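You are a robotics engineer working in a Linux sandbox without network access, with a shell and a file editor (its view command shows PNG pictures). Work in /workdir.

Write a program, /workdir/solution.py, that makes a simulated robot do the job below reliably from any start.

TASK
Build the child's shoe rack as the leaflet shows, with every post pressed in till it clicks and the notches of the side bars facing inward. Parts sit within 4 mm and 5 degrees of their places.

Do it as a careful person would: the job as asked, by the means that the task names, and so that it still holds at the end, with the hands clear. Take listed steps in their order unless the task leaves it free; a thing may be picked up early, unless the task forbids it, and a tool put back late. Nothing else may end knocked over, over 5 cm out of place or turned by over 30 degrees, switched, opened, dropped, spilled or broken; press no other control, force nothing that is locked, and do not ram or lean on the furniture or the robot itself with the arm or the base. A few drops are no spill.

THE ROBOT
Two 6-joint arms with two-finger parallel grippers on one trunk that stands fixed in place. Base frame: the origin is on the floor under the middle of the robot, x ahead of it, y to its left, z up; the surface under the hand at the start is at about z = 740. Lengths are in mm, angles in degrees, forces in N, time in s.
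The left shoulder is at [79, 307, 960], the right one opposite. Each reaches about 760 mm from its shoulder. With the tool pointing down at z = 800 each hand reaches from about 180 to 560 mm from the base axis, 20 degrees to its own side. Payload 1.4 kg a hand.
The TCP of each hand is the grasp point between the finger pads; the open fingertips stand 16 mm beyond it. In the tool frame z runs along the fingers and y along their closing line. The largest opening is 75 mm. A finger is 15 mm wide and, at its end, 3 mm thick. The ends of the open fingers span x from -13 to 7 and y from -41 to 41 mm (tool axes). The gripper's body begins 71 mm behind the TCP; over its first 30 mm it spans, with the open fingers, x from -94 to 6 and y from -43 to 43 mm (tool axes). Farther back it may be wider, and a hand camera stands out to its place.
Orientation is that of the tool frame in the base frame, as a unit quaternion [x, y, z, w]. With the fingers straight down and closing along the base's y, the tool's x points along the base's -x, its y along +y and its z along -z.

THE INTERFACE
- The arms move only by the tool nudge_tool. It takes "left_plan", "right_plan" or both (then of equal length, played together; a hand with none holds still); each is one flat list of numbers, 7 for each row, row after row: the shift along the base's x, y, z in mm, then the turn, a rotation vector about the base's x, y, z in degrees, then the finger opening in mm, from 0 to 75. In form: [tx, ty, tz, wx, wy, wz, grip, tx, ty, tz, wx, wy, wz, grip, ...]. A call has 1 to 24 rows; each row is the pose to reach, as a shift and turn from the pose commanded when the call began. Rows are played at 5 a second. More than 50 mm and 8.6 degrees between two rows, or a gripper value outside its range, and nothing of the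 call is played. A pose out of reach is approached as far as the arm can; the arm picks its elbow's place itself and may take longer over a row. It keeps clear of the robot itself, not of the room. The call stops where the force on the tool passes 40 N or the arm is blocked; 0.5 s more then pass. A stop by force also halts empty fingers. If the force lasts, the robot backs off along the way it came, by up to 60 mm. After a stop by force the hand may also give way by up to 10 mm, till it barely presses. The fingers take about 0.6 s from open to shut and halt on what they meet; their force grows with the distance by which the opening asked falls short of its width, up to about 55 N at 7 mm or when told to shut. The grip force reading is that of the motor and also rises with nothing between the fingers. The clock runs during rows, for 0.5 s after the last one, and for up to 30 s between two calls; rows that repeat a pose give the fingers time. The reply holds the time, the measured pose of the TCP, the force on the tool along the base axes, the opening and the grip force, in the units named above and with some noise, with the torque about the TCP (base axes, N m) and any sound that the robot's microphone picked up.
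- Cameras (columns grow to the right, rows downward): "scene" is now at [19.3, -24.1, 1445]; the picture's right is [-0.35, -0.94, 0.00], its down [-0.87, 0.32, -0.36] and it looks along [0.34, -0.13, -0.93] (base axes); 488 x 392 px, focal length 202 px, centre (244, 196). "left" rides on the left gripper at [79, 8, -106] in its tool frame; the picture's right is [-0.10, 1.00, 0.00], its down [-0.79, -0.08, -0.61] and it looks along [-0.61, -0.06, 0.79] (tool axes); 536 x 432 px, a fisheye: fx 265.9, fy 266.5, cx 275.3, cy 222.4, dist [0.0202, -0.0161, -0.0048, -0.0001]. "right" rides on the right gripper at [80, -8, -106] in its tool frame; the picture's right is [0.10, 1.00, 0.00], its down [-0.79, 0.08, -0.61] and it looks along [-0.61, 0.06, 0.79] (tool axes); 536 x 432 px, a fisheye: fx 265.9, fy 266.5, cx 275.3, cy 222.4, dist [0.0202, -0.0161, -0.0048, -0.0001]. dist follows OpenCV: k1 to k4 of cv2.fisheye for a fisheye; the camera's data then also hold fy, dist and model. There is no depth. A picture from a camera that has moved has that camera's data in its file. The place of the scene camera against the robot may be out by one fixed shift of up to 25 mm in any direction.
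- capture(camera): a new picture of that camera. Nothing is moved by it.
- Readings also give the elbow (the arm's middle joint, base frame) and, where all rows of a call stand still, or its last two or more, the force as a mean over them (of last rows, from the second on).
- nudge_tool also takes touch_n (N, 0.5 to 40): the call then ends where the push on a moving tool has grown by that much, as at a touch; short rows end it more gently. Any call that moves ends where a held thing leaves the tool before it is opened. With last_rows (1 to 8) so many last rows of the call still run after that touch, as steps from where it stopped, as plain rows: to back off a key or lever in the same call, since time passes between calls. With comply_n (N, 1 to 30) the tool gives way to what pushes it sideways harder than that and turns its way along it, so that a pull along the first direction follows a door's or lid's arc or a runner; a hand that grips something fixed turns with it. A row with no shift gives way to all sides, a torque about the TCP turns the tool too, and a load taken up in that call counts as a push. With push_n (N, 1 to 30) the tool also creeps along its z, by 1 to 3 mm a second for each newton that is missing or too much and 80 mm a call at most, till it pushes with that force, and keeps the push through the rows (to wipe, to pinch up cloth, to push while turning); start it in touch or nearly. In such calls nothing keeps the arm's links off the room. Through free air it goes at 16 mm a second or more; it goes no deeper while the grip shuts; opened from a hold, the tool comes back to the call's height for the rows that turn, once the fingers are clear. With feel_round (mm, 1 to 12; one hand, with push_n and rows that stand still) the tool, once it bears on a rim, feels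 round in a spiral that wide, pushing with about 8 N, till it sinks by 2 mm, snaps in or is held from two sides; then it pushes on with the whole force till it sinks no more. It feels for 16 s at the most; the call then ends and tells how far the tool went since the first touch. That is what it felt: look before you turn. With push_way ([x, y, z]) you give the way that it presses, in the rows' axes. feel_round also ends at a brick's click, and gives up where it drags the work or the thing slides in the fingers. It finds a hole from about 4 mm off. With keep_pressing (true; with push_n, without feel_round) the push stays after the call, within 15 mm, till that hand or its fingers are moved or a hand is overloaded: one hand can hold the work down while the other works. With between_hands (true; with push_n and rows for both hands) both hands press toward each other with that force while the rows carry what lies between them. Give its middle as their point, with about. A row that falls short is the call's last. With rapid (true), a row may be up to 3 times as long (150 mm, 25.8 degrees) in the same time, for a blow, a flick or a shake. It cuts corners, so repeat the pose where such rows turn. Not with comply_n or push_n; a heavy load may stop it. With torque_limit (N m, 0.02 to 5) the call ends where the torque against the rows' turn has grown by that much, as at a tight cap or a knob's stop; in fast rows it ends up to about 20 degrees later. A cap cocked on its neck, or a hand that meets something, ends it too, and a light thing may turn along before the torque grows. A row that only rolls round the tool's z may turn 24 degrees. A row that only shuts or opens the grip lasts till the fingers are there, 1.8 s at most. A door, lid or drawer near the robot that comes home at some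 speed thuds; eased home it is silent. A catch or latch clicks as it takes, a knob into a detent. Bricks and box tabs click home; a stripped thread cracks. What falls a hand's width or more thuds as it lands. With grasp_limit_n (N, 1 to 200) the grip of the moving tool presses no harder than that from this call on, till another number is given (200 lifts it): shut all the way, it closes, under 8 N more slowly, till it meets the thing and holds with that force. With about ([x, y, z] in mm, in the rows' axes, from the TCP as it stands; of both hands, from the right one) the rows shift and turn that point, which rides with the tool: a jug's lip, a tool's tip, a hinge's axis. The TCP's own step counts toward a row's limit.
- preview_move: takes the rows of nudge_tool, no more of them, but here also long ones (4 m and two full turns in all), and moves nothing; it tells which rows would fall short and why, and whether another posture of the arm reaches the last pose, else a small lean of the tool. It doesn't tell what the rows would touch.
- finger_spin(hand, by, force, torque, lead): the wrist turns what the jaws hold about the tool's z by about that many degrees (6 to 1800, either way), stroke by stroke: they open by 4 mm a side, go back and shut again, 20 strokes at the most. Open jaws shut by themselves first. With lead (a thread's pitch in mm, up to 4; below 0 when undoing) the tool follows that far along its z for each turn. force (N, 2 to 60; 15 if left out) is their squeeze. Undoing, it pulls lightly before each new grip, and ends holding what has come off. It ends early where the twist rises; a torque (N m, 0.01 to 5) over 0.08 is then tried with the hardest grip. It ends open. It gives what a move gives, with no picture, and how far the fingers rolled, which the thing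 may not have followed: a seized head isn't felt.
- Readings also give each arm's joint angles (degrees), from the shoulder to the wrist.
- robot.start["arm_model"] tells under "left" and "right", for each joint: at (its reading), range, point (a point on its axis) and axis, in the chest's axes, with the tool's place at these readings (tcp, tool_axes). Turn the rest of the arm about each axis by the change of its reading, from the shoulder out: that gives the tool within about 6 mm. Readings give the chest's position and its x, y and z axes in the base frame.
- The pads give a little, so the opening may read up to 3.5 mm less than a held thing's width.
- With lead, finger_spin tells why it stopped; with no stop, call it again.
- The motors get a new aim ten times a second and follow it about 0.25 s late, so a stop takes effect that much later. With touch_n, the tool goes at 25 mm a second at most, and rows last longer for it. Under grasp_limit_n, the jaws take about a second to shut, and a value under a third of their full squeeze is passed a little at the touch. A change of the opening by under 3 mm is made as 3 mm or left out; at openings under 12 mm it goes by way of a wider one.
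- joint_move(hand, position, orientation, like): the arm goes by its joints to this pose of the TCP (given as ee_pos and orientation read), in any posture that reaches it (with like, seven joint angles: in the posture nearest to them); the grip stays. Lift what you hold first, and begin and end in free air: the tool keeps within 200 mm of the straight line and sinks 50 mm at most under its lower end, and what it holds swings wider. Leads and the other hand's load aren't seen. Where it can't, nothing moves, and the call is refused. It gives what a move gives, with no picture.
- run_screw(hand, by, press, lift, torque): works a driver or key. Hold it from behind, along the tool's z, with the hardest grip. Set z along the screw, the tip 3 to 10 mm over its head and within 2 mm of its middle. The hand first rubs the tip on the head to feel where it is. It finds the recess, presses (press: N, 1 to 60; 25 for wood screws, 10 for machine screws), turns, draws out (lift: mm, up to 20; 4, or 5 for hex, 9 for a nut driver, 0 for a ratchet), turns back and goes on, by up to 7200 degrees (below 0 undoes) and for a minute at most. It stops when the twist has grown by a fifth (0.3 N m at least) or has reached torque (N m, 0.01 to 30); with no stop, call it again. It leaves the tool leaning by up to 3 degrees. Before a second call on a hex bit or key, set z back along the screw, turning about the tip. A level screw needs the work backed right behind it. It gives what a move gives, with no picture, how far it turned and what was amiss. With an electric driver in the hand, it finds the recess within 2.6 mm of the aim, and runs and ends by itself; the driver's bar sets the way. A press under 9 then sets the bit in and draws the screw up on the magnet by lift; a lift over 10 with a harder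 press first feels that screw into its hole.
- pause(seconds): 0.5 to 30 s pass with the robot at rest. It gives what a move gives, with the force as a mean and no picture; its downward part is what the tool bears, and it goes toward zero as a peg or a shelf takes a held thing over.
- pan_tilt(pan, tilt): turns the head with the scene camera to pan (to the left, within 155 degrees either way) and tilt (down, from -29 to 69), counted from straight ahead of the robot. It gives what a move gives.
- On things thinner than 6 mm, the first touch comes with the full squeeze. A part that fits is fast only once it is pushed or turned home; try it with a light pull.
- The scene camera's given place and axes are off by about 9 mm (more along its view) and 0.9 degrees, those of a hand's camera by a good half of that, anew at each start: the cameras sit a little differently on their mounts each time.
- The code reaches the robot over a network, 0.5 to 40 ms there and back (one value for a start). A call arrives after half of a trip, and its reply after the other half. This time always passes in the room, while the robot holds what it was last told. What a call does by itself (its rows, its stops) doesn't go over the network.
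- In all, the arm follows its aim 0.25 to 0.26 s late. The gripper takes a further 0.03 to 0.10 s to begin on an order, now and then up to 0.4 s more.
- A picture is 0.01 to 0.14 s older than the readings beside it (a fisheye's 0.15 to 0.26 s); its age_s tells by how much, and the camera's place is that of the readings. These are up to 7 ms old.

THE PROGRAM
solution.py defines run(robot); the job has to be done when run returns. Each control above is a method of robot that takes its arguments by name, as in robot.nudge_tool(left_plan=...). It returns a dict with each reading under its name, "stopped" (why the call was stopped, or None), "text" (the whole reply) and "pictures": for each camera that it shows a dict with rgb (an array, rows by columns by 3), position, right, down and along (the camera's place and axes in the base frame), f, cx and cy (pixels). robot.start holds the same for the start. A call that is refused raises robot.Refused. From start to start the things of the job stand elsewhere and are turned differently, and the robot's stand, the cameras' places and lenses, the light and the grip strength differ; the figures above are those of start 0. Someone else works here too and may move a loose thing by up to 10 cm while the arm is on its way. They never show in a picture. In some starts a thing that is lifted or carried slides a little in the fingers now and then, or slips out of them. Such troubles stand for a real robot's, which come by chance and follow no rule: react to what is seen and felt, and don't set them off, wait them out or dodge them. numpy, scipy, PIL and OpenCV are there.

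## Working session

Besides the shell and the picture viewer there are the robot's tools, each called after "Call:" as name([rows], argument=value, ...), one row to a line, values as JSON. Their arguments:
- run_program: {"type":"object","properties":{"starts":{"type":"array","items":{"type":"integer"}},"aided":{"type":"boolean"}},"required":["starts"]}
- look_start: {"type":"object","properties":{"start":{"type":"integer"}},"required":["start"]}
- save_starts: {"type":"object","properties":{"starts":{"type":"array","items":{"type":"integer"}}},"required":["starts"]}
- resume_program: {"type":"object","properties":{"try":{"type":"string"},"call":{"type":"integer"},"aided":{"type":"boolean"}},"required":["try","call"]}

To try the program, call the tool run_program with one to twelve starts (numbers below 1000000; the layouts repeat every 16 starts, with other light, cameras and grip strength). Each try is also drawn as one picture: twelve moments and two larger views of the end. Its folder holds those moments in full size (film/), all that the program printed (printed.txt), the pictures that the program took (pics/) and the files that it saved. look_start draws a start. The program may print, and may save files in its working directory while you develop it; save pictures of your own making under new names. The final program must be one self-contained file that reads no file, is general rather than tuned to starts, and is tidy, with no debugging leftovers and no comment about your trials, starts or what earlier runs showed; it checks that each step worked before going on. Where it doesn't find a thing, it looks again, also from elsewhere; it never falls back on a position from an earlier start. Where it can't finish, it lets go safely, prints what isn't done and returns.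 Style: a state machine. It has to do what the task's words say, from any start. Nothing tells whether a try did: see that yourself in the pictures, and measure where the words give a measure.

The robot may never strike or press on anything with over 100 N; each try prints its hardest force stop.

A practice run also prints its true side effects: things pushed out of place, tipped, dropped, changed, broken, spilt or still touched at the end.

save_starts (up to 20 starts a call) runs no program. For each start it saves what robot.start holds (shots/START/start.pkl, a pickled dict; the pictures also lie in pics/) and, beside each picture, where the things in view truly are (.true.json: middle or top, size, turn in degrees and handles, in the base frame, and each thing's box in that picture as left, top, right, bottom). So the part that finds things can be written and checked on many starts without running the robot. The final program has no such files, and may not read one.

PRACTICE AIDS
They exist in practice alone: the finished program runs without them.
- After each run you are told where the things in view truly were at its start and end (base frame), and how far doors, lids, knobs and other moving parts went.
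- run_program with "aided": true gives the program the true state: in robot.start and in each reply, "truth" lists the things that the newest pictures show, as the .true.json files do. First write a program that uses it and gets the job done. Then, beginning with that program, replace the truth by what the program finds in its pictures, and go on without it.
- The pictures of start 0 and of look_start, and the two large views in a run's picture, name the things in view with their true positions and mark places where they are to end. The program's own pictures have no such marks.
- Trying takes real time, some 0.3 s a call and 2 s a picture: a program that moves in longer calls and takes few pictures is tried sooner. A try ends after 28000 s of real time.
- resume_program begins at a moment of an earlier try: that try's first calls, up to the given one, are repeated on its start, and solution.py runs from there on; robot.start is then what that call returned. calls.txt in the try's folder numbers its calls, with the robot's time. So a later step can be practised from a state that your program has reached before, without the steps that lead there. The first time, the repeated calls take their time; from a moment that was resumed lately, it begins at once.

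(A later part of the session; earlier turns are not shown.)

```bash
cd /workdir; awk '/check_bar: right top bar/{c=1} c' runs/024_start6/trace.txt | grep -v "choose\|carry" | cut -c1-190 | sed -e 's/known 21//' | awk '/lay: upper far/{d++} d>=1' | head -64
```

```text
#556 lay: upper far rail ('right', 7.2, array([533.2,  40.7, 998.2]), array([ 0.7,  0.3, -0.7]))
      #558 t=841 left 17 rows [ 288.   469.  1021.9] F [2.7 1.3 2.3] w 74.5 
      #560 t=847 right 24 rows [ 524.6   67.1 1073.8] F [7.1 6.5 3.8] w 10.8 
      #561 t=848 right 3 rows [ 524.    66.7 1066.4] F [5.5 6.  1.6] w 10.8 
    look #562 right 0.2s  sh0:96/138 mi12:99/128 po1:96/73 po3:71/41 po5:80/40 po8:83/51 po7:60/35 | shelf [ 1.  -9.7 -0.6]; rail [  2.6 -11.1   0.1]
       misfit [ -0.7 -13.3 -44.6   4.3 -13.1 -61. ] unsure 7.81
      #564 t=851 right 8 rows [ 526.7   61.2 1051.5] F [6.7 6.3 1.6] w 10.8 
       hovered [ -0.9  -0.3 -27.   -1.   -0.3 -25.9]
      #565 t=854 right 7 rows [ 525.7   61.1 1024.6] F [4.5 4.9 1. ] w 10.8 
      #566 t=855 right 5 rows [ 525.8   48.4 1025.7] F [4.6 6.8 1.8] w 10.8 
      #567 t=856 right 5 rows [ 525.2   49.7 1013.7] F [-4.4 -5.  -0.2] w 10.8 
       height 2.1
#567 secure: upper far rail 
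      #568 t=858 right 2 rows [ 526.1   49.2 1013.4] F [-4.  -4.7 -2.3] w 29.9 
      #569 t=859 right 6 rows [ 525.6   47.6 1068.4] F [-5.2 -6.5 -3.6] w 29.9 
#569 pick: upper middle rail ('right', 10.0, array([ 422.4, -170.5,  764. ]), array([ 0. ,  0.3, -1. ]))
      #571 t=865 right 24 rows [ 466.2 -180.7  867.5] F [-0.3  1.4  1.3] w 29.9 
      #572 t=867 right 8 rows [ 426.6 -177.1  816.6] F [0.3 0.  2.7] w 29.9 
    look #573 right 0.3s  sh0:86/188 ra2:97/74 mi11:92/24 po1:93/44 po6:76/59 ra18:76/57 ra20:101/68 | shelf [ 0.8 -8.  -0.6]; rail [-3.8 -7.9 -0.1]
      #575 t=871 right 8 rows [ 426.3 -159.6  762.3] F [ 0.9 -0.5  1.8] w 29.9 
      #576 t=872 right 2 rows [ 426.1 -159.1  762.5] F [ 0.3 -0.8  4.6] w 10.8 
      #577 t=874 right 7 rows [ 428.4 -158.4  822.9] F [-0.6 -0.4 -3.6] w 10.8 
#577 lay: upper middle rail ('right', 6.5, array([489.2,   0.4, 999.6]), array([ 0.7, -0. , -0.7]))
      #579 t=882 right 24 rows [ 499.2   -7.9 1083.4] F [-5.9 -6.5 -5.3] w 10.8 
      #580 t=884 right 7 rows [ 481.3   23.9 1065.3] F [5.  6.9 2.5] w 10.8 
    look #581 right 0.3s  sh0:98/207 mi11:100/21 mi12:97/39 to14:83/24 po1:86/29 po9:75/14 po5:85/57 po3:68/23 | shelf [ 0.7 -8.9 -0.6]; rail [ 3.7 -8.9  0.2]
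       misfit [ -0.4 -10.6 -46.5   2.3 -10.4 -61.2] unsure 9.37
      #583 t=887 right 8 rows [ 482.    22.4 1048.7] F [5.3 5.7 2.4] w 10.8 
      #584 t=889 right 8 rows [ 481.5   22.8 1048.1] F [3.9 7.5 2.6] w 10.8 
      #585 t=892 right 8 rows [ 482.5   19.7 1047.9] F [5.3 6.4 1.8] w 10.8 
       hovered [ -0.8   0.6 -25.1   0.2   0.6 -25.5]
      #586 t=893 right 7 rows [ 481.9   20.3 1021.9] F [5.5 6.7 2.1] w 10.8 
      #587 t=895 right 5 rows [ 482.4    6.8 1022.7] F [4.  7.1 1.8] w 10.8 
      #588 t=896 right 5 rows [ 483.     8.4 1012.6] F [-4.2 -6.2 -2.6] w 10.8 
       height 1.0
#588 secure: upper middle rail 
      #589 t=898 right 2 rows [ 483.1    8.2 1013. ] F [-2.3 -3.7 -1.3] w 29.9 
      #591 t=899 right 6 rows [ 482.2    5.9 1067.8] F [-4.8 -7.2 -3.9] w 29.9 
#591 pick: upper near rail ('right', 10.2, array([ 422.8, -249.3,  768.7]), array([-0., -0., -1.]))
      #593 t=905 right 24 rows [ 426.4 -242.3  839.3] F [0.  0.  1.2] w 29.9 
      #594 t=907 right 6 rows [ 429.6 -241.9  824.5] F [0.5 0.  1.1] w 29.9 
    look #595 right 0.2s  sh0:93/127 ra2:98/122 po6:76/59 ra18:106/71 | shelf [ 0.6 -7.3 -0.6]; rail [-5.3 -8.7 -0.1]
      #597 t=910 right 8 rows [ 426.7 -240.6  768. ] F [-0.6 -0.8  0.9] w 29.9 
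      #598 t=911 right 2 rows [ 426.5 -241.   767.6] F [-0.5 -0.4  3.7] w 10.8 
      #599 t=913 right 7 rows [ 429.3 -241.3  826.2] F [-0.4 -0.8 -3.2] w 10.8 
#599 lay: upper near rail ('right', 6.3, array([ 446.1,    2.1, 1002.4]), array([ 0.7, -0. , -0.7]))
      #601 t=918 right 22 rows [ 438.9   24.9 1067.4] F [4.8 7.9 4. ] w 10.8 
    look #602 right 0.2s  sh0:85/314 mi12:98/45 to14:89/27 po4:23/14 po5:84/58 po9:99/12 po10:46/12 po3:91/29 | shelf [ 1.3 -8.8 -0.6]; rail [ 3.1 -7.4  0.2]
       misfit [ -0.2 -13.  -45.6   3.7 -12.7 -61.6] unsure 9.42
      #604 t=922 right 8 rows [ 440.7   19.4 1050.5] F [2.8 6.4 2.3] w 10.8 
       hovered [ -0.2  -0.1 -25.4  -0.9  -0.1 -25.3]
      #605 t=924 right 7 rows [ 441.    18.5 1025.6] F [3.4 5.3 2.5] w 10.8 
      #606 t=926 right 5 rows [ 441.4    5.2 1026. ] F [2.6 6.3 1.7] w 10.8 
      #607 t=927 right 5 rows [ 440.5    7.3 1015.5] F [-4.8 -5.9 -1.6] w 10.8 
       height 1.5
#607 secure: upper near rail 
      #608 t=928 right 2 rows [ 440.4    7.5 1015.6] F [-3.5 -5.2 -1.2] w 29.9 
      #609 t=930 right 6 rows [ 440.3    5.5 1069.8] F [-4.  -6.  -2.4] w 29.9 
#609 check_rails: upper far rail 
      #611 t=933 right 13 rows [ 331.3  146.9 1151.5] F [3.6 5.3 4.9] w 74.5 
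    look #612 right 0.2s  to13:94/104 mi12:62/26 po1:98/40 po8:92/24 po7:102/29 | shelf [ 1.2 -7.3 -0.6]; rail [ 1.8  0.4 -0.4]
       bareness [ -0.  -40.5 256. ] 0.03
       bareness [  0.  -0. 256.] 0.03
       bareness [  0.   40.5 256. ] 0.22
```

```bash
cd /workdir; cat dev/common.py | head -60; cat dev/t77.py | head -30; python - <<'EOF'
import pickle
t=pickle.load(open('/workdir/runs/024_start6/snaps/'+sorted(f for f in __import__('os').listdir('/workdir/runs/024_start6/snaps') if f.startswith('truth'))[-1],'rb'))
print([x for x in t if 'post' in x['name']][:1]); print([x for x in t if 'rail' in x['name']][:1])
EOF
```

```text
import sys,pickle,subprocess,importlib,time,json,os
sys.path[:0]=['/workdir','/workdir/dev']
subprocess.run([sys.executable,'/workdir/build.py','/workdir/dev/lib.py','/workdir/dev/snap.py'],check=True)
from lib import *
import lib
from mont import mont
np.set_printoptions(precision=2,suppress=True,linewidth=200)
def overlay(sight,view,things=None,s=2,fits=None):
    b=sight.belief; img=cv2.resize((255*(view.rgb/255)**.8)[:,:,::-1].astype(np.uint8),None,fx=s,fy=s,interpolation=cv2.INTER_CUBIC)
    for t in things or b.known():
        X=inv(b.camera(view.name))@b.where(t); P,o=sight.outline(view,t.kind,X,sight.surroundings(view.name,[t]))
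        for u in (view.pixels(apply(X,P))+.5)*s-.5: cv2.circle(img,tuple(np.round(u*16).astype(int)),14,(255,0,255),-1,cv2.LINE_AA,4)
        if t.kind in BARS:
            u=(view.pixels(apply(X,[[0,0,34],[22,0,34]]))*s).astype(int); cv2.line(img,tuple(u[0]),tuple(u[1]),(0,255,255),2)
        if fits and fits.get(t):
            u=(view.pixels(apply(X,P.mean(0) if len(P) else np.zeros(3)))*s).astype(int); cv2.putText(img,'%d'%(100*fits[t].share),tuple(u),0,.5,(0,255,0),1)
    return img
NAMES={'bottom shelf':SHELF,'rack post':POST,'rack rail':RAIL,'middle side bar':MIDDLE_BAR,'top side bar':TOP_BAR}
def errors(b,truth):
    out=[]
    for tr in truth:
        k=NAMES.get(tr['name']); c=[t for t in b.known() if t.kind is k]
        if k is None: continue
        if not c: out.append((tr['name'],None,None)); continue
        d=[apply(b.where(t),k.shape.ball[:3]*(k is not SHELF)+[0,0,13*(k is SHELF)])-tr['centre'] for t in c]; i=np.argmin(norm(np.array(d)))
        out.append((tr['name'],d[i],c[i]))
    return out
import glob
def folder(run):
    r,_,s=str(run).partition('.'); return glob.glob(f'/workdir/runs/{int(r):03d}_start{s or "*"}')[0]
ST=pickle.load(open('/workdir/shots/0/start.pkl','rb')); FIELDS={}
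def snap(run,n,kind='look'):
    f=glob.glob(f'{folder(run)}/snaps/{kind}{n:03d}*.pkl') if kind=='look' else glob.glob(f'{folder(run)}/snaps/state{n:03d}_{kind}.pkl')
    job=load_obj(f[0])
    if not FIELDS: FIELDS.update(Planner(job.belief,job.room,job.sight,ST).fields)
    job.planner.fields=FIELDS
    job.folder=os.path.dirname(os.path.dirname(f[0])); return job
def picture(folder,n):
    looks=sorted(glob.glob(f'{folder}/snaps/look*.pkl')); pics=sorted((f for f in glob.glob(f'{folder}/pics/*.png') if 'scene' not in f and '/000_' not in f),key=lambda f:int(os.path.basename(f).split('_')[0]))
    f=pics[len(pics)-len(looks)+looks.index(f'{folder}/snaps/look{n:03d}.pkl')]; p=json.load(open(f[:-4]+'.json')); p['rgb']=cv2.imread(f)[:,:,::-1]; return f[:-4].split('_')[-1],p
import re
def events(f):
    return sorted(glob.glob(f+'/snaps/look*.pkl')+glob.glob(f+'/snaps/state*.pkl'),key=lambda x:(int(re.findall(r'\d{3,}',os.path.basename(x))[0]),os.path.getmtime(x)))
def number(a): return int(re.findall(r'\d{3,}',os.path.basename(a))[0])
def truth_of(f,n): return pickle.load(open(f'{f}/snaps/truth{n:03d}.pkl','rb'))
def true_shelves(f):
    """look number -> true shelf pose, refined by the built parts"""
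    seats=[s for st in leaflet() for s in st if s.kind is not RAIL and s.pose[2,3]<120]; groups={}; key=None; keys={}
    for a in sorted(glob.glob(f+'/snaps/truth*.pkl'),key=number):
        t=pickle.load(open(a,'rb')); s=next((x for x in t if x['name']=='bottom shelf'),None)
        if s: key=(s['centre'][0],s['centre'][1],s['yaw'])
        keys[number(a)]=key
        if key: groups.setdefault(key,set()).update((x['name'],*x['centre']) for x in t if x['tilt'] in(0,180) and x['name'] in('rack post','middle side bar'))
    out={}
    for key,items in groups.items():
        S=at(key[0],key[1],740)@turn('z',key[2]+(180 if np.sin(key[2]*DEG)<0 else 0)); A=[np.zeros(2)]; B=[np.zeros(2)]
        for name,*c in items:
            p=apply(inv(S),c)
            for s in seats:
                if NAMES[name] is s.kind and norm(p[:2]-s.pose[:2,3])<3 and abs(p[2]-(67 if s.kind is POST else 128))<1: A.append(s.pose[:2,3]); B.append(p[:2])
from common import *
from t62 import replay
for a in sys.argv[1:]:
    run,ns=a.split(':'); f=folder(run); S=true_shelves(f)
    for n in map(int,ns.split(',')):
        tr=truth_of(f,n); job,v,F=replay(run,n); b=job.belief; Sh=S[n]
        print(run,n,'shelf yaw true %.2f belief %.2f'%(np.degrees(np.arctan2(Sh[1,0],Sh[0,0])),np.degrees(np.arctan2(b.shelf.pose[1,0],b.shelf.pose[0,0]))))
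        for x in tr:
            p=apply(inv(Sh),x['centre'])
            if x['name'] in NAMES and NAMES[x['name']] is not RAIL and p[2]>100 and p[0]*job.seat.pose[0,3]>0:
                k=NAMES[x['name']]; c=[t for t in b.known() if t.kind is k]; m=[apply(inv(b.shelf.pose),middle(k,b.where(t))) for t in c]; m=min(m,key=lambda m:norm(m-p))
                print('   ',x['name'],p,'belief',m,{k:v for k,v in x.items() if k in('yaw','tilt','size')})
[{'name': 'rack post', 'centre': [418.0, -96.0, 807.0], 'size': [16.0, 16.0, 118.0], 'yaw': -107.0, 'tilt': 0, 'foot_top_z': [748.0, 866.0]}]
[{'name': 'rack rail', 'centre': [493.0, 48.0, 996.0], 'size': [320.0, 12.0, 12.0], 'yaw': 89.0, 'tilt': 9, 'foot_top_z': [989.0, 1004.0]}]
```

```bash
cd /workdir; cat > dev/t81.py <<'EOF'
from common import *
np.set_printoptions(precision=0)
# history of true places on the rack, in the shelf's axes: t81 24.6 [zmin] [from]
run=sys.argv[1]; zmin=float(sys.argv[2]) if len(sys.argv)>2 else 150; n0=int(sys.argv[3]) if len(sys.argv)>3 else 0
f=folder(run); S=true_shelves(f); seen=[]
for a in sorted(glob.glob(f+'/snaps/truth*.pkl'),key=number):
    n=number(a)
    if n<n0: continue
    out=[]
    for x in truth_of(f,n):
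        if x['name'] not in NAMES or x['name']=='bottom shelf': continue
        p=apply(inv(S[n]),x['centre'])
        if p[2]<zmin or abs(p[0])>220 or abs(p[1])>130: continue
        if not any(k==x['name'] and norm(p-q)<1.6 for k,q in seen):
            seen=[(k,q) for k,q in seen if not(k==x['name'] and norm(p-q)<12)]+[(x['name'],p)]; out.append('%s%s t%d z%s'%(x['name'].split()[-1 if 'rack' in x['name'] else 0],p,x['tilt'],np.array(x['foot_top_z'])-740 if 'rail' in x['name'] else ''))
    if out: print(n,'; '.join(out))
EOF
python dev/t81.py 24.6 150 400; grep "^#" runs/024_start6/trace.txt | awk -F: '$1+0>=0' | grep -v "choose\|carry\|pick" | cut -d'(' -f1 | awk -F'[# ]' '$2>400' | tr '\n' ' ' | cut -c1-1500
```

```text
445 post[-156.   76.  229.] t2 z
453 post[-156.   70.  213.] t1 z
459 post[-156.   71.  225.] t1 z
465 post[-153.   70.  223.] t1 z
480 post[-155.   72.  189.] t0 z
488 top[152.  -2. 294.] t1 z
495 top[154.   1. 274.] t1 z
502 top[156.  -0. 261.] t2 z
506 top[156.   2. 250.] t1 z
513 top[155.   1. 249.] t0 z
525 top[-154.    3.  294.] t0 z
532 top[-154.    2.  274.] t0 z
537 top[-154.    1.  256.] t1 z
541 top[-155.    2.  250.] t1 z
562 rail[ 13. -38. 308.] t52 z[292. 325.]
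573 top[-155.   -0.  249.] t0 z; rail[ -2. -45. 263.] t38 z[248. 279.]
581 rail[ 10.   3. 309.] t53 z[294. 325.]
595 rail[ -2.  -0. 256.] t9 z[249. 263.]; rail[  2. -45. 263.] t44 z[248. 279.]
602 rail[ 12.  43. 309.] t38 z[292. 325.]
612 rail[ -6.  -0. 256.] t9 z[249. 263.]; rail[ -7.  40. 256.] t16 z[249. 264.]; top[-160.   -0.  249.] t2 z; post[-158.   72.  189.] t2 z
646 rail[ -3.  -0. 256.] t9 z[249. 263.]; rail[ -3.  40. 256.] t15 z[249. 264.]; top[-156.   -0.  249.] t0 z; rail[ 12. -43. 309.] t48 z[289. 329.]; post[-156.   72.  189.] t0 z
657 rail[ -9.   1. 256.] t9 z[249. 264.]; rail[ -9.  40. 256.] t11 z[249. 264.]; top[-163.   -0.  249.] t3 z; post[-159.   72.  189.] t3 z
#411 fit: upper near left post  #428 secure: upper near left post  #439 fit: upper near right post  #471 secure: upper near right post  #485 fit: left top bar  #507 secure: left top bar  #512 check_bar: left top bar  #521 fit: right top bar  #542 secure: right top bar  #547 check_bar: right top bar  #556 lay: upper far rail  #567 secure: upper far rail  #577 lay: upper middle rail  #588 secure: upper middle rail  #599 lay: upper near rail  #607 secure: upper near rail  #609 check_rails: upper far rail  #628 recover: upper far rail  #644 lay: upper far rail  #651 secure: upper far rail  #654 check_rails: upper far rail  #674 finish: upper far rail  #674 recover: upper far rail  #676 recover: upper far rail  
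```

```bash
cd /workdir; python - <<'EOF'
import pickle
for n in (612,646,657):
    t=pickle.load(open(f'/workdir/runs/024_start6/snaps/truth{n}.pkl','rb')); print(n,[(x['name'][:9],x['centre'],x['tilt']) for x in t if 'rail' not in x['name'] and x['centre'][1]<0])
EOF
for s in 2 12 11; do echo == $s; n=$(grep -m1 "lay: upper" runs/024_start$s/trace.txt | cut -d' ' -f1 | tr -d '#'); python dev/t81.py 24.$s 170 $((n-10)) | cut -c1-250; done
```

```text
612 [('middle si', [490.0, -99.0, 868.0], 2), ('top side ', [490.0, -103.0, 989.0], 2), ('rack post', [418.0, -96.0, 807.0], 0), ('rack post', [562.0, -100.0, 807.0], 180), ('rack post', [418.0, -99.0, 929.0], 2)]
646 [('middle si', [490.0, -98.0, 868.0], 0), ('top side ', [490.0, -99.0, 989.0], 0), ('rack post', [418.0, -96.0, 807.0], 0), ('rack post', [562.0, -100.0, 807.0], 180), ('rack post', [418.0, -97.0, 929.0], 0)]
657 [('middle si', [490.0, -99.0, 868.0], 3), ('top side ', [490.0, -106.0, 989.0], 3), ('rack post', [418.0, -96.0, 807.0], 0), ('rack post', [562.0, -100.0, 807.0], 180), ('rack post', [418.0, -100.0, 929.0], 3)]
== 2
550 top[-155.    1.  249.] t0 z; top[155.   1. 249.] t0 z; post[-155.   72.  189.] t0 z
566 rail[  8. -40. 310.] t51 z[296. 325.]
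578 rail[ -1. -47. 263.] t27 z[248. 279.]
587 rail[  9.   2. 311.] t52 z[296. 327.]
599 rail[ -0. -10. 263.] t57 z[248. 279.]; top[-155.   -1.  249.] t0 z; rail[  2. -47. 263.] t27 z[248. 279.]
607 rail[  7.  42. 309.] t8 z[295. 323.]
618 rail[ -3.  39. 256.] t18 z[249. 264.]; top[157.  -0. 249.] t1 z
651 rail[  9.  -4. 310.] t177 z[295. 325.]
663 rail[ -3.   0. 256.] t180 z[250. 262.]
== 12
573 top[-155.    1.  249.] t0 z; top[155.   0. 249.] t0 z; post[-156.   72.  189.] t0 z
587 rail[  8. -37. 310.] t36 z[293. 328.]
599 rail[ -2. -41. 256.] t45 z[248. 265.]
606 rail[  9.   1. 309.] t37 z[294. 324.]
618 rail[ -2.   0. 256.] t45 z[248. 265.]
626 rail[ 10.  44. 309.] t7 z[295. 322.]
637 rail[ -2.  40. 256.] t9 z[249. 263.]
682 rail[ -0. -45. 305.] t45 z[294. 315.]
733 rail[  3. -43. 303.] t45 z[293. 314.]
743 rail[ -0.  -1. 256.] t45 z[248. 265.]
784 rail[ -2. -44. 305.] t45 z[295. 315.]
796 top[-158.   -0.  249.] t1 z; rail[ -2.  -1. 256.] t45 z[248. 265.]; rail[ -5. -40. 256.] t45 z[248. 265.]; post[-158.   72.  189.] t1 z
835 top[-156.   -0.  249.] t0 z; rail[  1.  -1. 256.] t45 z[248. 265.]; rail[ -2. -40. 304.] t46 z[294. 314.]; post[-156.   72.  189.] t0 z
846 rail[ -6.  40. 256.] t9 z[249. 263.]; top[-161.    0.  249.] t2 z; rail[ -4.  -1. 256.] t45 z[248. 265.]; rail[ -8. -40. 256.] t45 z[248. 265.]; post[-159.   72.  189.] t3 z
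886 rail[ -2.  39. 256.] t9 z[249. 263.]; top[-156.   -0.  249.] t0 z; rail[  1.  -1. 256.] t45 z[248. 265.]; rail[ -8. -46. 305.] t46 z[294. 315.]; post[-156.   72.  189.] t0 z
== 11
622 top[155.   1. 249.] t0 z; top[-155.    1.  249.] t0 z; post[-155.   72.  189.] t180 z
636 rail[  8. -42. 312.] t40 z[294. 329.]
648 rail[ -2. -40. 256.] t27 z[248. 264.]
656 rail[  7.  -1. 310.] t8 z[296. 325.]
668 rail[ -2.  -1. 256.] t45 z[248. 265.]
676 rail[  7.  40. 309.] t21 z[295. 323.]
688 rail[ -4. -41. 256.] t27 z[248. 264.]; rail[ -4.  -1. 256.] t45 z[248. 265.]; top[157.   0. 249.] t1 z; top[-158.   -0.  249.] t1 z; rail[ -4.  40. 256.] t22 z[248. 264.]
```

```bash
cd /workdir; for s in 2 6 12; do echo == $s; awk '/check_rails: upper/{c++} c>=1 && c<=2' runs/024_start$s/trace.txt | grep "bareness\|check_rails\|look #\|TROUBLE" | awk '/look #/{printf "\n%s %s:", $2,$3; next} /bareness/{gsub(/[\[\]]/," "); printf " (y%d %s)", $3, $NF; next} {printf "\n%s", $0}' | grep -v ":$" | cut -c1-150; done
```

```text
== 2

#615 check_rails: upper far rail 
#618 right: (y-40 0.10) (y0 0.10) (y40 0.07)
#622 right: (y-40 0.04) (y0 0.95) (y40 0.06)
#626 right: (y0 1.09)
#630 left: (y0 None)
#633 right: (y0 1.54)
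  TROUBLE the rail doesn't lie in its notches
#659 check_rails: upper middle rail 
#663 right: (y0 None)
#666 right: (y0 0.13)
#670 right: (y0 None)
#674 right: (y0 None)
#678 left: (y0 0.31)
== 6

#609 check_rails: upper far rail 
#612 right: (y-40 0.03) (y0 0.03) (y40 0.22)
#616 right: (y-40 1.35) (y0 None) (y40 None)
#620 right: (y-40 1.28) (y0 -0.04) (y40 0.07)
#623 left: (y-40 None)
#627 right: (y-40 1.14)
  TROUBLE the rail doesn't lie in its notches
#654 check_rails: upper far rail 
#657 right: (y-40 0.36)
#661 right: (y-40 None)
#665 right: (y-40 None)
#669 left: (y-40 1.04)
#673 right: (y-40 None)
== 12

#634 check_rails: upper far rail 
#637 right: (y-40 0.77) (y0 0.73) (y40 0.84)
#641 right: (y-40 0.79) (y0 0.66) (y40 None)
#645 left: (y-40 None) (y0 None) (y40 None)
#649 right: (y-40 0.71) (y0 1.25) (y40 1.02)
#657 right: (y-40 0.48) (y0 0.50) (y40 0.66)
#660 left: (y40 0.56)
  TROUBLE the rail doesn't lie in its notches
#690 check_rails: upper far rail 
#693 right: (y-40 1.28) (y0 0.95) (y40 1.58)
#697 right: (y-40 1.17) (y0 1.04) (y40 1.39)
#701 left: (y-40 None) (y0 None) (y40 None)
#705 right: (y-40 1.05) (y0 1.03) (y40 1.46)
#717 left: (y-40 0.16) (y0 0.27) (y40 0.37)
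  TROUBLE the rail doesn't lie in its notches
```

```bash
cd /workdir; cat dev/t64.py | head -20; cat dev/t62.py | head -30
```

```text
from common import *
from t62 import replay, zoom
ims=[]
for a in sys.argv[1:]:
    run,ns=a.split(':')
    for n in map(int,ns.split(',')):
        job=snap(run,n); h,p=picture(job.folder,n); im=(255*(p['rgb']/255)**.8)[:,:,::-1].astype(np.uint8).copy(); cv2.putText(im,f'{run}:{n}{h[0]}',(5,15),0,.5,(0,255,255),1); ims.append(im)
mont(ims,'/workdir/v/a.png',3,1)
from common import *
# t62 run:n ... zoomed replay round the seat
def replay(run,n):
    job=snap(run,n); b=job.belief; h,p=picture(job.folder,n); F={}
    f0=job.sight.follow
    def follow(v,t): F[t]=f=f0(v,t); return f
    job.sight.follow=follow
    class R:
        def capture(s,camera): return {'pictures':{h:p}}
    job.robot=R(); job.arms[h].wait=lambda:None
    v=job.look(h); return job,v,F
def zoom(job,v,F,point,half=50,s=5):
    b=job.belief; u=v.pixels(apply(inv(b.camera(v.name)),point)); img=cv2.resize((255*(v.rgb/255)**.7)[:,:,::-1].astype(np.uint8),None,fx=s,fy=s,interpolation=cv2.INTER_CUBIC)
    for t in b.known():
        X=inv(b.camera(v.name))@b.where(t); P,o=job.sight.outline(v,t.kind,X,job.sight.surroundings(v.name,[t]))
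        for w in (v.pixels(apply(X,P))+.5)*s-.5: cv2.circle(img,tuple(np.round(w*16).astype(int)),20,(255,0,255),-1,cv2.LINE_AA,4)
    img=cv2.copyMakeBorder(img,*[2*half*s]*4,0); x,y=(np.clip(u,-half,[536+half,432+half])*s).astype(int)+2*half*s
    return img[y-half*s:y+half*s,x-half*s:x+half*s].copy()
if __name__=='__main__':
    ims=[]
    for a in sys.argv[1:]:
        run,ns=a.split(':')
        for n in map(int,ns.split(',')):
            job,v,F=replay(run,n); b=job.belief; p=job.move.part
            print(run,n,' '.join(f'{t.kind.name[:2]}{b.things.index(t)}:{f.share*100:.0f}/{f.count}' for t,f in F.items() if f))
            im=zoom(job,v,F,apply(b.shelf.pose@job.seat.pose,[0,0,-25 if p.kind is POST else 10]),50 if p.kind is POST else 83,5 if p.kind is POST else 3); cv2.putText(im,f'{run}:{n}{v.name[0]}',(5,15),0,.5,(0,255,255),1); ims.append(im)
    mont(ims,'/workdir/v/a.png',3,1)
```

```bash
cd /workdir; cat > dev/t82.py <<'EOF'
from common import *
from t62 import replay
# zoom on the nearer bar of the rails' step in check_rails looks
ims=[]
for a in sys.argv[1:]:
    run,ns=a.split(':')
    for n in map(int,ns.split(',')):
        job=snap(run,n); b=job.belief; h,p=picture(job.folder,n); v=job.sight.view(h,p)
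        step=next(i for i,s in enumerate(job.steps) if job.seat in s); bars=[s.part for s in job.steps[step-1]]
        P=[apply(inv(b.camera(h)),apply(x.pose,[0,0,26])) for x in bars]; 
        ok=[(b.camera(h)[:3,3]-x.pose[:3,3])@x.pose[:3,0]>0 and v.shows(q[None])[0] for x,q in zip(bars,P)]
        i=min(range(2),key=lambda i:abs(norm(P[i])-240)+500*(not ok[i])); u=v.pixels(P[i]).astype(int)
        img=cv2.copyMakeBorder(p['rgb'][:,:,::-1],*[200]*4,0)[u[1]+200-55:u[1]+200+55,u[0]+200-80:u[0]+200+80]
        im=cv2.resize(img,None,fx=3,fy=3,interpolation=cv2.INTER_CUBIC); cv2.putText(im,f'{run}:{n}{h[0]}',(5,15),0,.5,(0,255,255),1); ims.append(im)
mont(ims,'/workdir/v/a.png',3,1)
EOF
python dev/t82.py 24.12:637,693,717 24.2:618,622,633 24.6:657,669,612
```

```text
(no output)
```

View /workdir/v/a.png

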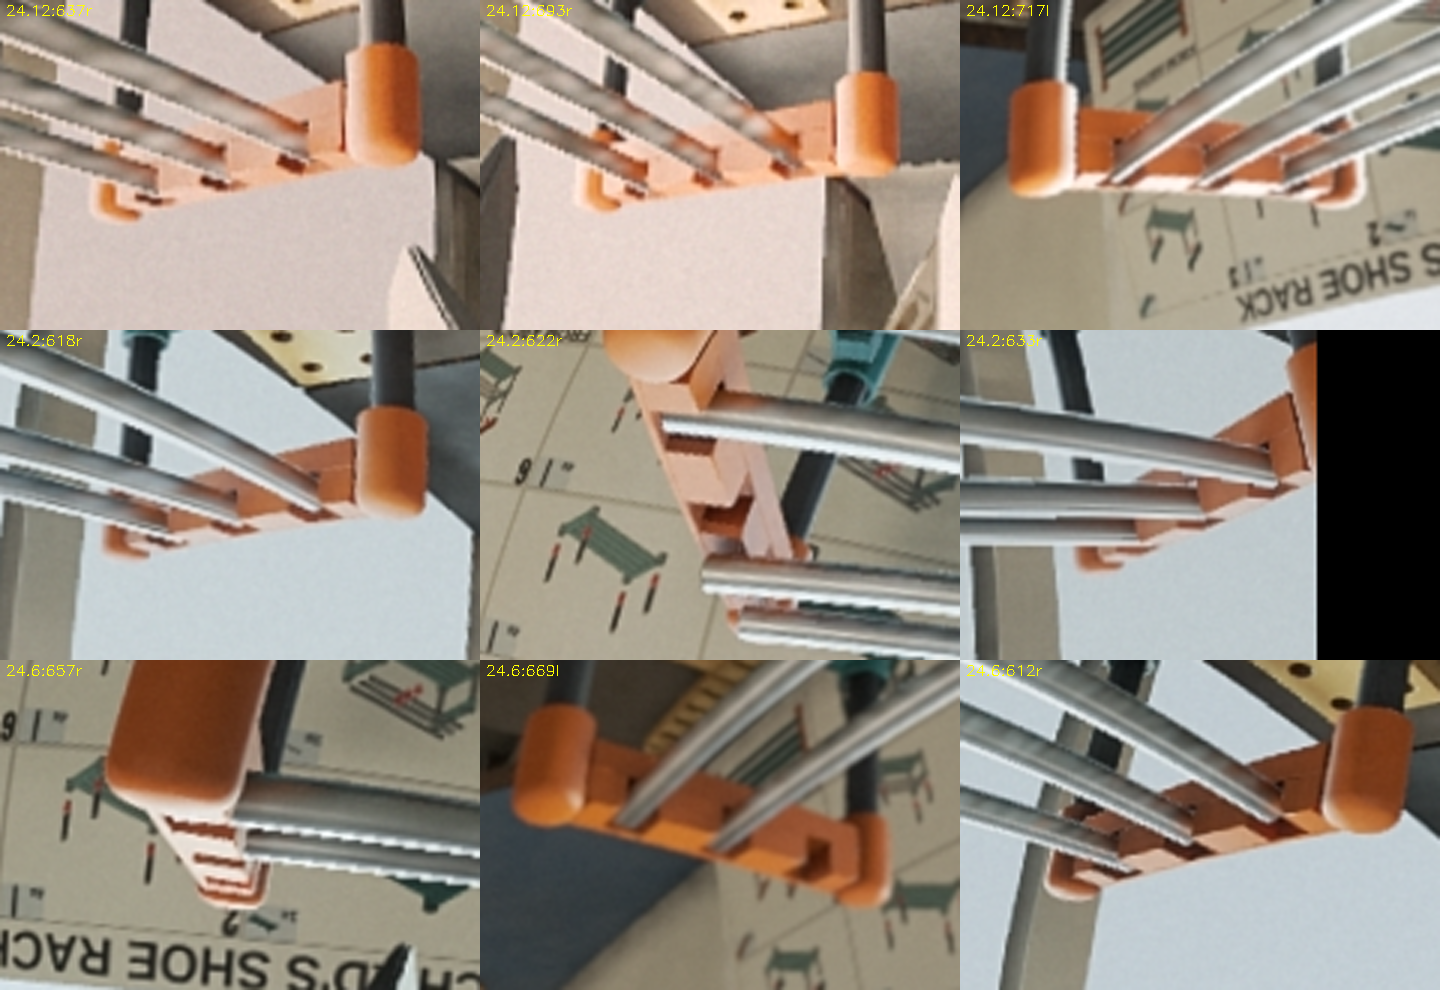

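```bash
cd /workdir; cat > dev/t83.py <<'EOF'
from common import *
np.set_printoptions(precision=1)
# edge evidence for rails on the rack: every look in which built rails show
import sys
R=[]
def halves(sight,v,rail,T):
    b=sight.belief; X=inv(b.camera(v.name))@T; sur=sight.surroundings(v.name,[rail])
    pts,out=RAIL.shape.outline(inv(X)[:3,3],v.focal[0]); P=apply(X,pts); keep=v.shows(P)&(np.abs(pts[:,2])<146)
    keep[keep]=sight.unhidden(P[keep],P[keep],None,*sur); pts=pts[keep]; side=unit(np.cross(UP,inv(X)[:3,3])); res=[]
    for way in(1,-1):
        q=pts[pts[:,2]*way>40]
        if len(q)<12 or np.ptp(q[:,2])<50: res.append(None); continue
        s0,sc0,px=v.rod_sides(X,q,side,np.array([[2,1.6],[1.6,2.]]))
        k=np.array([q[:,2].min(),q[:,2].max()])*way/320+.5
        s1,sc1,_=v.rod_sides(X,q,side,np.array([[2,1.6],[1.6,2.]])+np.outer(k,k)*100)
        res.append((sc0,sc1,np.abs(s1).max(),px,len(q),abs(unit(inv(X)[:3,3]*[1,1,0])@T[2,:3]),np.abs(s0).max()))
    return res
for run in sys.argv[1:]:
    f=folder(run); S=true_shelves(f); known={}
    files=sorted(glob.glob(f+'/snaps/look*.pkl'),key=number); truths={number(a):truth_of(f,number(a)) for a in files}
    for i,a in enumerate(files[:-1]):
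        n=number(a); job=load_obj(a); b=job.belief
        seats=[s for st in job.steps for s in st if s.kind is RAIL and s.part]
        if not seats: continue
        h,p=picture(f,n); v=job.sight.view(h,p); job.sight.follow_known(v)
        for s in seats:
            c=[(apply(inv(S[n]),x['centre']),x) for x in truths[n] if x['name']=='rack rail']
            off=min([norm((q-s.pose[:3,3])*[.2,1,1]) for q,x in c],default=99)
            for way,r in zip('LR',halves(job.sight,v,s.part,b.shelf.pose@s.pose)):
                if r: R.append((run,n,s.name,way,off,*r))
pickle.dump(R,open('/tmp/r83_%s.pkl'%sys.argv[1],'wb'))
EOF
(OMP_NUM_THREADS=1 python dev/t83.py 24.2 24.12 24.0 24.13 24.5 & sleep 3; OMP_NUM_THREADS=1 python dev/t83.py 24.6 24.11 24.14 24.15 24.7; wait) 2>&1 | tail -5
cat > dev/t84.py <<'EOF'
import pickle,glob,numpy as np
R=[r for f in glob.glob('/tmp/r83_*.pkl') for r in pickle.load(open(f,'rb'))]
good=np.array([r[5:] for r in R if r[4]<3]); print(len(good))
for lo,hi in((0,.7),(.7,1),(1,1.4),(1.4,3)):
    g=good[(good[:,3]>lo)&(good[:,3]<=hi)]
    if len(g): print('px',lo,hi,len(g),'narrow pct',np.percentile(g[:,0],[1,5,20,50]).round(2),'shift>5: %.3f'%np.mean(g[:,2]>5),'and gain>.1: %.3f'%np.mean((g[:,2]>5)&(g[:,1]>g[:,0]+.1)))
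for r in R:
    if r[4]>=3 and r[0] in('24.2','24.6') and 'upper' in r[2]: print(r[0],r[1],r[2][6:9],r[3],'off %.0f'%r[4],' '.join('%.2f'%x for x in r[5:11]))
EOF
python dev/t84.py
```

```text
2226
px 0 0.7 125 narrow pct [0.32 0.36 0.48 0.6 ] shift>5: 0.072 and gain>.1: 0.064
px 0.7 1 697 narrow pct [0.36 0.43 0.51 0.59] shift>5: 0.030 and gain>.1: 0.022
px 1 1.4 1029 narrow pct [0.32 0.4  0.48 0.57] shift>5: 0.033 and gain>.1: 0.018
px 1.4 3 375 narrow pct [0.26 0.33 0.42 0.53] shift>5: 0.067 and gain>.1: 0.024
24.2 607 far L off 10 0.42 0.40 4.32 0.96 18.00 0.75
24.2 607 far R off 10 0.26 0.58 16.60 0.72 20.00 0.75
24.2 618 far L off 10 0.34 0.44 15.46 1.21 32.00 0.41
24.2 618 far R off 10 0.40 0.57 13.87 0.97 21.00 0.41
24.2 618 mid L off 13 0.26 0.34 9.64 1.10 32.00 0.47
24.2 618 mid R off 13 0.18 0.70 18.15 0.85 17.00 0.47
24.2 622 far L off 10 0.24 0.55 19.42 1.16 22.00 0.46
24.2 622 far R off 10 0.46 0.47 1.22 0.98 30.00 0.46
24.2 622 mid L off 13 0.33 0.31 2.80 1.02 32.00 0.53
24.2 622 mid R off 13 0.11 0.53 20.81 0.85 32.00 0.53
24.2 626 far L off 10 0.34 0.60 15.23 0.91 32.00 0.39
24.2 626 far R off 10 0.37 0.64 17.16 0.83 32.00 0.39
24.2 626 mid L off 13 0.29 0.27 3.40 0.79 32.00 0.47
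24.2 626 mid R off 13 0.09 0.68 20.00 0.69 32.00 0.47
24.2 630 far R off 10 0.17 0.54 14.92 0.95 32.00 1.00
24.2 630 mid R off 13 0.16 0.55 14.37 0.93 32.00 0.96
24.2 633 far L off 10 0.27 0.56 10.05 1.12 32.00 0.32
24.2 633 far R off 10 0.36 0.57 17.57 1.02 31.00 0.32
24.2 633 mid L off 13 0.39 0.40 4.21 0.99 32.00 0.37
24.2 633 mid R off 13 0.31 0.67 18.39 0.88 31.00 0.37
24.2 639 far R off 10 0.22 0.60 19.23 0.87 21.00 0.90
24.2 643 far R off 10 0.12 0.63 19.52 0.98 28.00 0.91
24.2 651 far R off 10 0.30 0.59 15.64 0.85 13.00 0.94
24.2 663 far L off 10 0.38 0.48 5.26 1.00 16.00 0.05
24.2 666 far L off 10 0.28 0.63 9.55 1.09 16.00 0.26
24.2 670 far L off 10 0.19 0.25 3.35 1.49 31.00 0.51
24.2 670 far R off 10 0.26 0.47 15.72 1.16 32.00 0.51
24.2 674 far L off 10 0.34 0.40 8.75 1.40 32.00 0.33
24.2 674 far R off 10 0.27 0.45 14.68 1.15 32.00 0.33
24.6 602 far R off 8 0.14 0.55 17.20 0.71 32.00 0.67
24.6 612 far L off 8 0.35 0.36 5.18 1.04 31.00 0.45
24.6 616 far L off 8 0.40 0.45 4.62 1.54 32.00 0.48
24.6 616 far R off 8 0.13 0.52 16.63 1.30 32.00 0.48
24.6 620 far L off 8 0.46 0.44 4.87 0.97 32.00 0.32
24.6 620 far R off 8 0.42 0.42 0.96 0.96 32.00 0.32
24.6 627 far L off 8 0.49 0.48 4.14 1.38 32.00 0.48
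24.6 627 far R off 8 0.15 0.52 16.01 1.16 32.00 0.48
24.6 657 far L off 41 0.48 0.51 5.62 1.25 15.00 0.18
24.6 657 far R off 41 0.39 0.58 7.65 0.96 16.00 0.18
24.6 661 far L off 41 0.22 0.37 13.74 1.31 32.00 0.36
24.6 661 far R off 41 0.25 0.33 4.34 1.08 32.00 0.36
24.6 665 far L off 41 -0.02 0.43 18.69 1.70 32.00 0.47
24.6 665 far R off 41 0.09 0.27 6.94 1.39 32.00 0.47
24.6 669 far L off 41 0.01 0.01 0.21 0.85 17.00 0.65
24.6 669 far R off 41 0.01 0.07 4.39 1.10 32.00 0.65
```

```bash
cd /workdir; awk '/fit: upper far right post/{c=1} c' runs/024_start3/trace.txt | grep -v "choose\|carry\|recover\|TROUBLE no" | cut -c1-200 | sed -e 's/known 2[01]//' | head -48; python dev/t81.py 24.3 150 300 | cut -c1-200
```

```text
#347 fit: upper far right post ('right', 0.4, array([ 486.4, -243.2,  966.5]), array([ 0.4, -0.2, -0.9]))
      #349 t=540 right 24 rows [ 492.6 -232.2 1018.5] F [5.7 1.7 2.1] w 14.4 stops so far: 2
    look #350 right 0.2s  mi12:100/48 ra2:99/79 po9:94/64 ra20:95/41 ra18:89/65 ra17:100/69 | shelf [-4.2 -6.2 -0.1]; post [ -6.6  -7.6 167.6]
       misfit [  0.6   0.5 -45.8] unsure 6.23
      #353 t=546 left 18 rows [ 476.9  -95.7 1020.4] F [-6.7  3.1 -1.7] w 74.9 stops so far: 2
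    look #354 left 0.2s  mi12:97/138 ra2:85/85 po9:100/68 ra20:94/66 ra18:106/44 ra17:97/28 po4:77/38 po3:78/19 | shelf [-4.2 -6.2 -0.1]; post [-11.9  -5.4 168.7]
       misfit [  4.3  -0.9 -46.9] unsure 1.11
      #357 t=550 left 8 rows [ 481.9  -82.7 1002.2] F [ 5.1 -5.6  2. ] w 74.9 stops so far: 2
    look #358 left 0.2s  mi12:100/101 sh0:95/21 ra2:93/41 po3:82/36 po9:73/69 ra20:93/46 ra18:96/21 | shelf [-4.  -6.3 -0.1]; post [-11.8  -5.7 153.6]
       misfit [  4.5  -0.8 -31.8] unsure 1.05
      #360 t=553 right 8 rows [ 496.6 -233.7 1011.8] F [6.1 2.3 3.4] w 14.4 stops so far: 2
      #361 t=555 right 8 rows [ 497.7 -233.8 1009.4] F [6.1 1.5 2.5] w 14.4 stops so far: 2
      #362 t=557 right 8 rows [ 498.9 -234.9 1011.5] F [5.9 0.4 1.2] w 14.4 stops so far: 2
       hovered [ -0.1   1.2 -24.9]
    look #363 right 0.2s  mi12:100/45 ra2:99/77 po9:72/76 ra20:99/39 ra18:94/67 ra17:103/69 | shelf [-4.  -6.3 -0. ]; post [ -6.   -8.  146.7]
       misfit [ -0.1   1.2 -24.8] unsure 2.06
    look #365 left 0.2s  mi12:100/97 sh0:91/22 ra2:93/41 po3:82/36 po9:68/74 ra20:91/47 ra18:100/21 | shelf [-3.9 -6.3 -0. ]; post [ -5.9  -8.1 146.7]
       misfit [ -0.3   1.3 -24.8] unsure 1.28
      #366 t=561 right 8 rows [ 498.  -233.5 1012.8] F [5.8 1.1 2.9] w 14.4 stops so far: 2
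       hovered [  0.4  -1.  -26.1]
      #367 t=563 right 5 rows [ 496.5 -234.5  994.2] F [6.1 1.4 1.8] w 14.4 stops so far: 2
       height 7.4
      #368 t=564 right 3 rows [ 494.8 -234.9  988.5] F [4.  1.3 1.9] w 14.4 stops so far: 2
       height 2.2
#368 secure: upper far right post 
     press 16
      #369 t=565 right 6 rows [ 491.9 -234.8  982.8] F [ 1.2  0.7 17.1] w 14.4 stops so far: 2
     press 20
      #370 t=567 right 6 rows [ 490.3 -234.2  980.3] F [ 0.7 -0.2 20.1] w 14.4 stops so far: 2
     press 24
      #371 t=569 right 6 rows [ 490.  -234.4  976.7] F [-0.4 -0.8 23.6] w 14.4 stops so far: 2
     press 28
      #372 t=571 right 6 rows [ 490.  -234.   974.4] F [ 0.8 -1.  26.3] w 14.4 stops so far: 2
      #373 t=572 right 7 rows [ 494.7 -234.7  987.6] F [-0.4 -0.8  0.8] w 14.4 stops so far: 2
    look #374 left 0.2s  mi12:99/93 sh0:90/20 ra2:86/42 po9:63/65 po3:80/35 ra20:91/48 ra18:99/20 | shelf [-3.9 -5.9 -0. ]; post [-10.5  -6.7 123.7]
       misfit [ 3.9 -0.2 -1.8] unsure 2.80
      #376 t=575 right 2 rows [ 494.8 -234.5  987.8] F [-2.  -1.3 -1.4] w 35.5 heard: thud | stops so far: 2
      #378 t=577 right 6 rows [ 493.2 -233.5 1044.7] F [-5.1 -2.  -4.3] w 35.5 stops so far: 2
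#378 press: upper far right post 
      #379 t=579 right 8 rows [ 494.1 -231.4 1028.7] F [6.6 1.3 3.5] w 35.5 stops so far: 2
    look #380 right 0.2s  mi12:100/43 ra2:100/78 po9:6/81 ra20:100/37 ra18:94/64 ra17:100/69 | shelf [-3.9 -5.7 -0. ]; post [ -6.5  -6.6 121.9]
      #383 t=583 right 10 rows [ 493.5 -231.1 1062. ] F [6.1 1.5 4.4] w 35.5 stops so far: 2
    look #384 right 0.2s  ra2:100/77 mi12:100/41 po9:7/82 ra20:99/34 ra18:90/58 ra17:105/66 | shelf [-3.9 -5.7 -0. ]; post [ -6.4  -6.6 121.9]
  TROUBLE the post is not where it was
#385 review: upper far right post 
      #387 t=586 left 9 rows [356.9 106.9 977.8] F [ 4.1 -3.6  1.6] w 74.9 stops so far: 2
    look #388 left 0.9s  sh0:90/223 to13:99/129 mi11:97/61 to14:94/128 ra2:100/26 po1:99/79 mi12:78/18 po5:80/53 po7:82/80 po8:87/80 po6:87/41 ra20:93/34 po4:74/54 po3:52/32 | shelf [-4.2 -6.3
#389 search: upper far right post 
304 post[152. -72. 231.] t0 z
311 post[156. -71. 215.] t1 z
316 post[156. -72. 227.] t1 z
329 post[155. -72. 189.] t0 z
```

```bash
cd /workdir; python dev/t62.py 24.3:350,354,358,363,365,374 | cut -c1-150
```

```text
24.3 350 mi12:100/48 ra2:99/79 po9:94/64 ra20:95/41 ra18:88/65 ra17:100/69
24.3 354 mi12:97/138 ra2:85/85 po9:100/68 ra20:94/66 ra18:106/44 ra17:98/28 po4:78/37 po3:78/19
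24.3 358 mi12:100/101 sh0:95/21 ra2:93/41 po3:81/37 po9:73/69 ra20:93/46 ra18:95/22
24.3 363 mi12:100/45 ra2:99/77 po9:72/76 ra20:99/39 ra18:93/67 ra17:102/69
24.3 365 mi12:100/97 sh0:91/22 ra2:93/41 po3:82/36 po9:68/74 ra20:91/47 ra18:100/21
24.3 374 mi12:99/93 sh0:95/20 ra2:86/42 po9:63/64 po3:80/35 ra20:91/48 ra18:99/20
```

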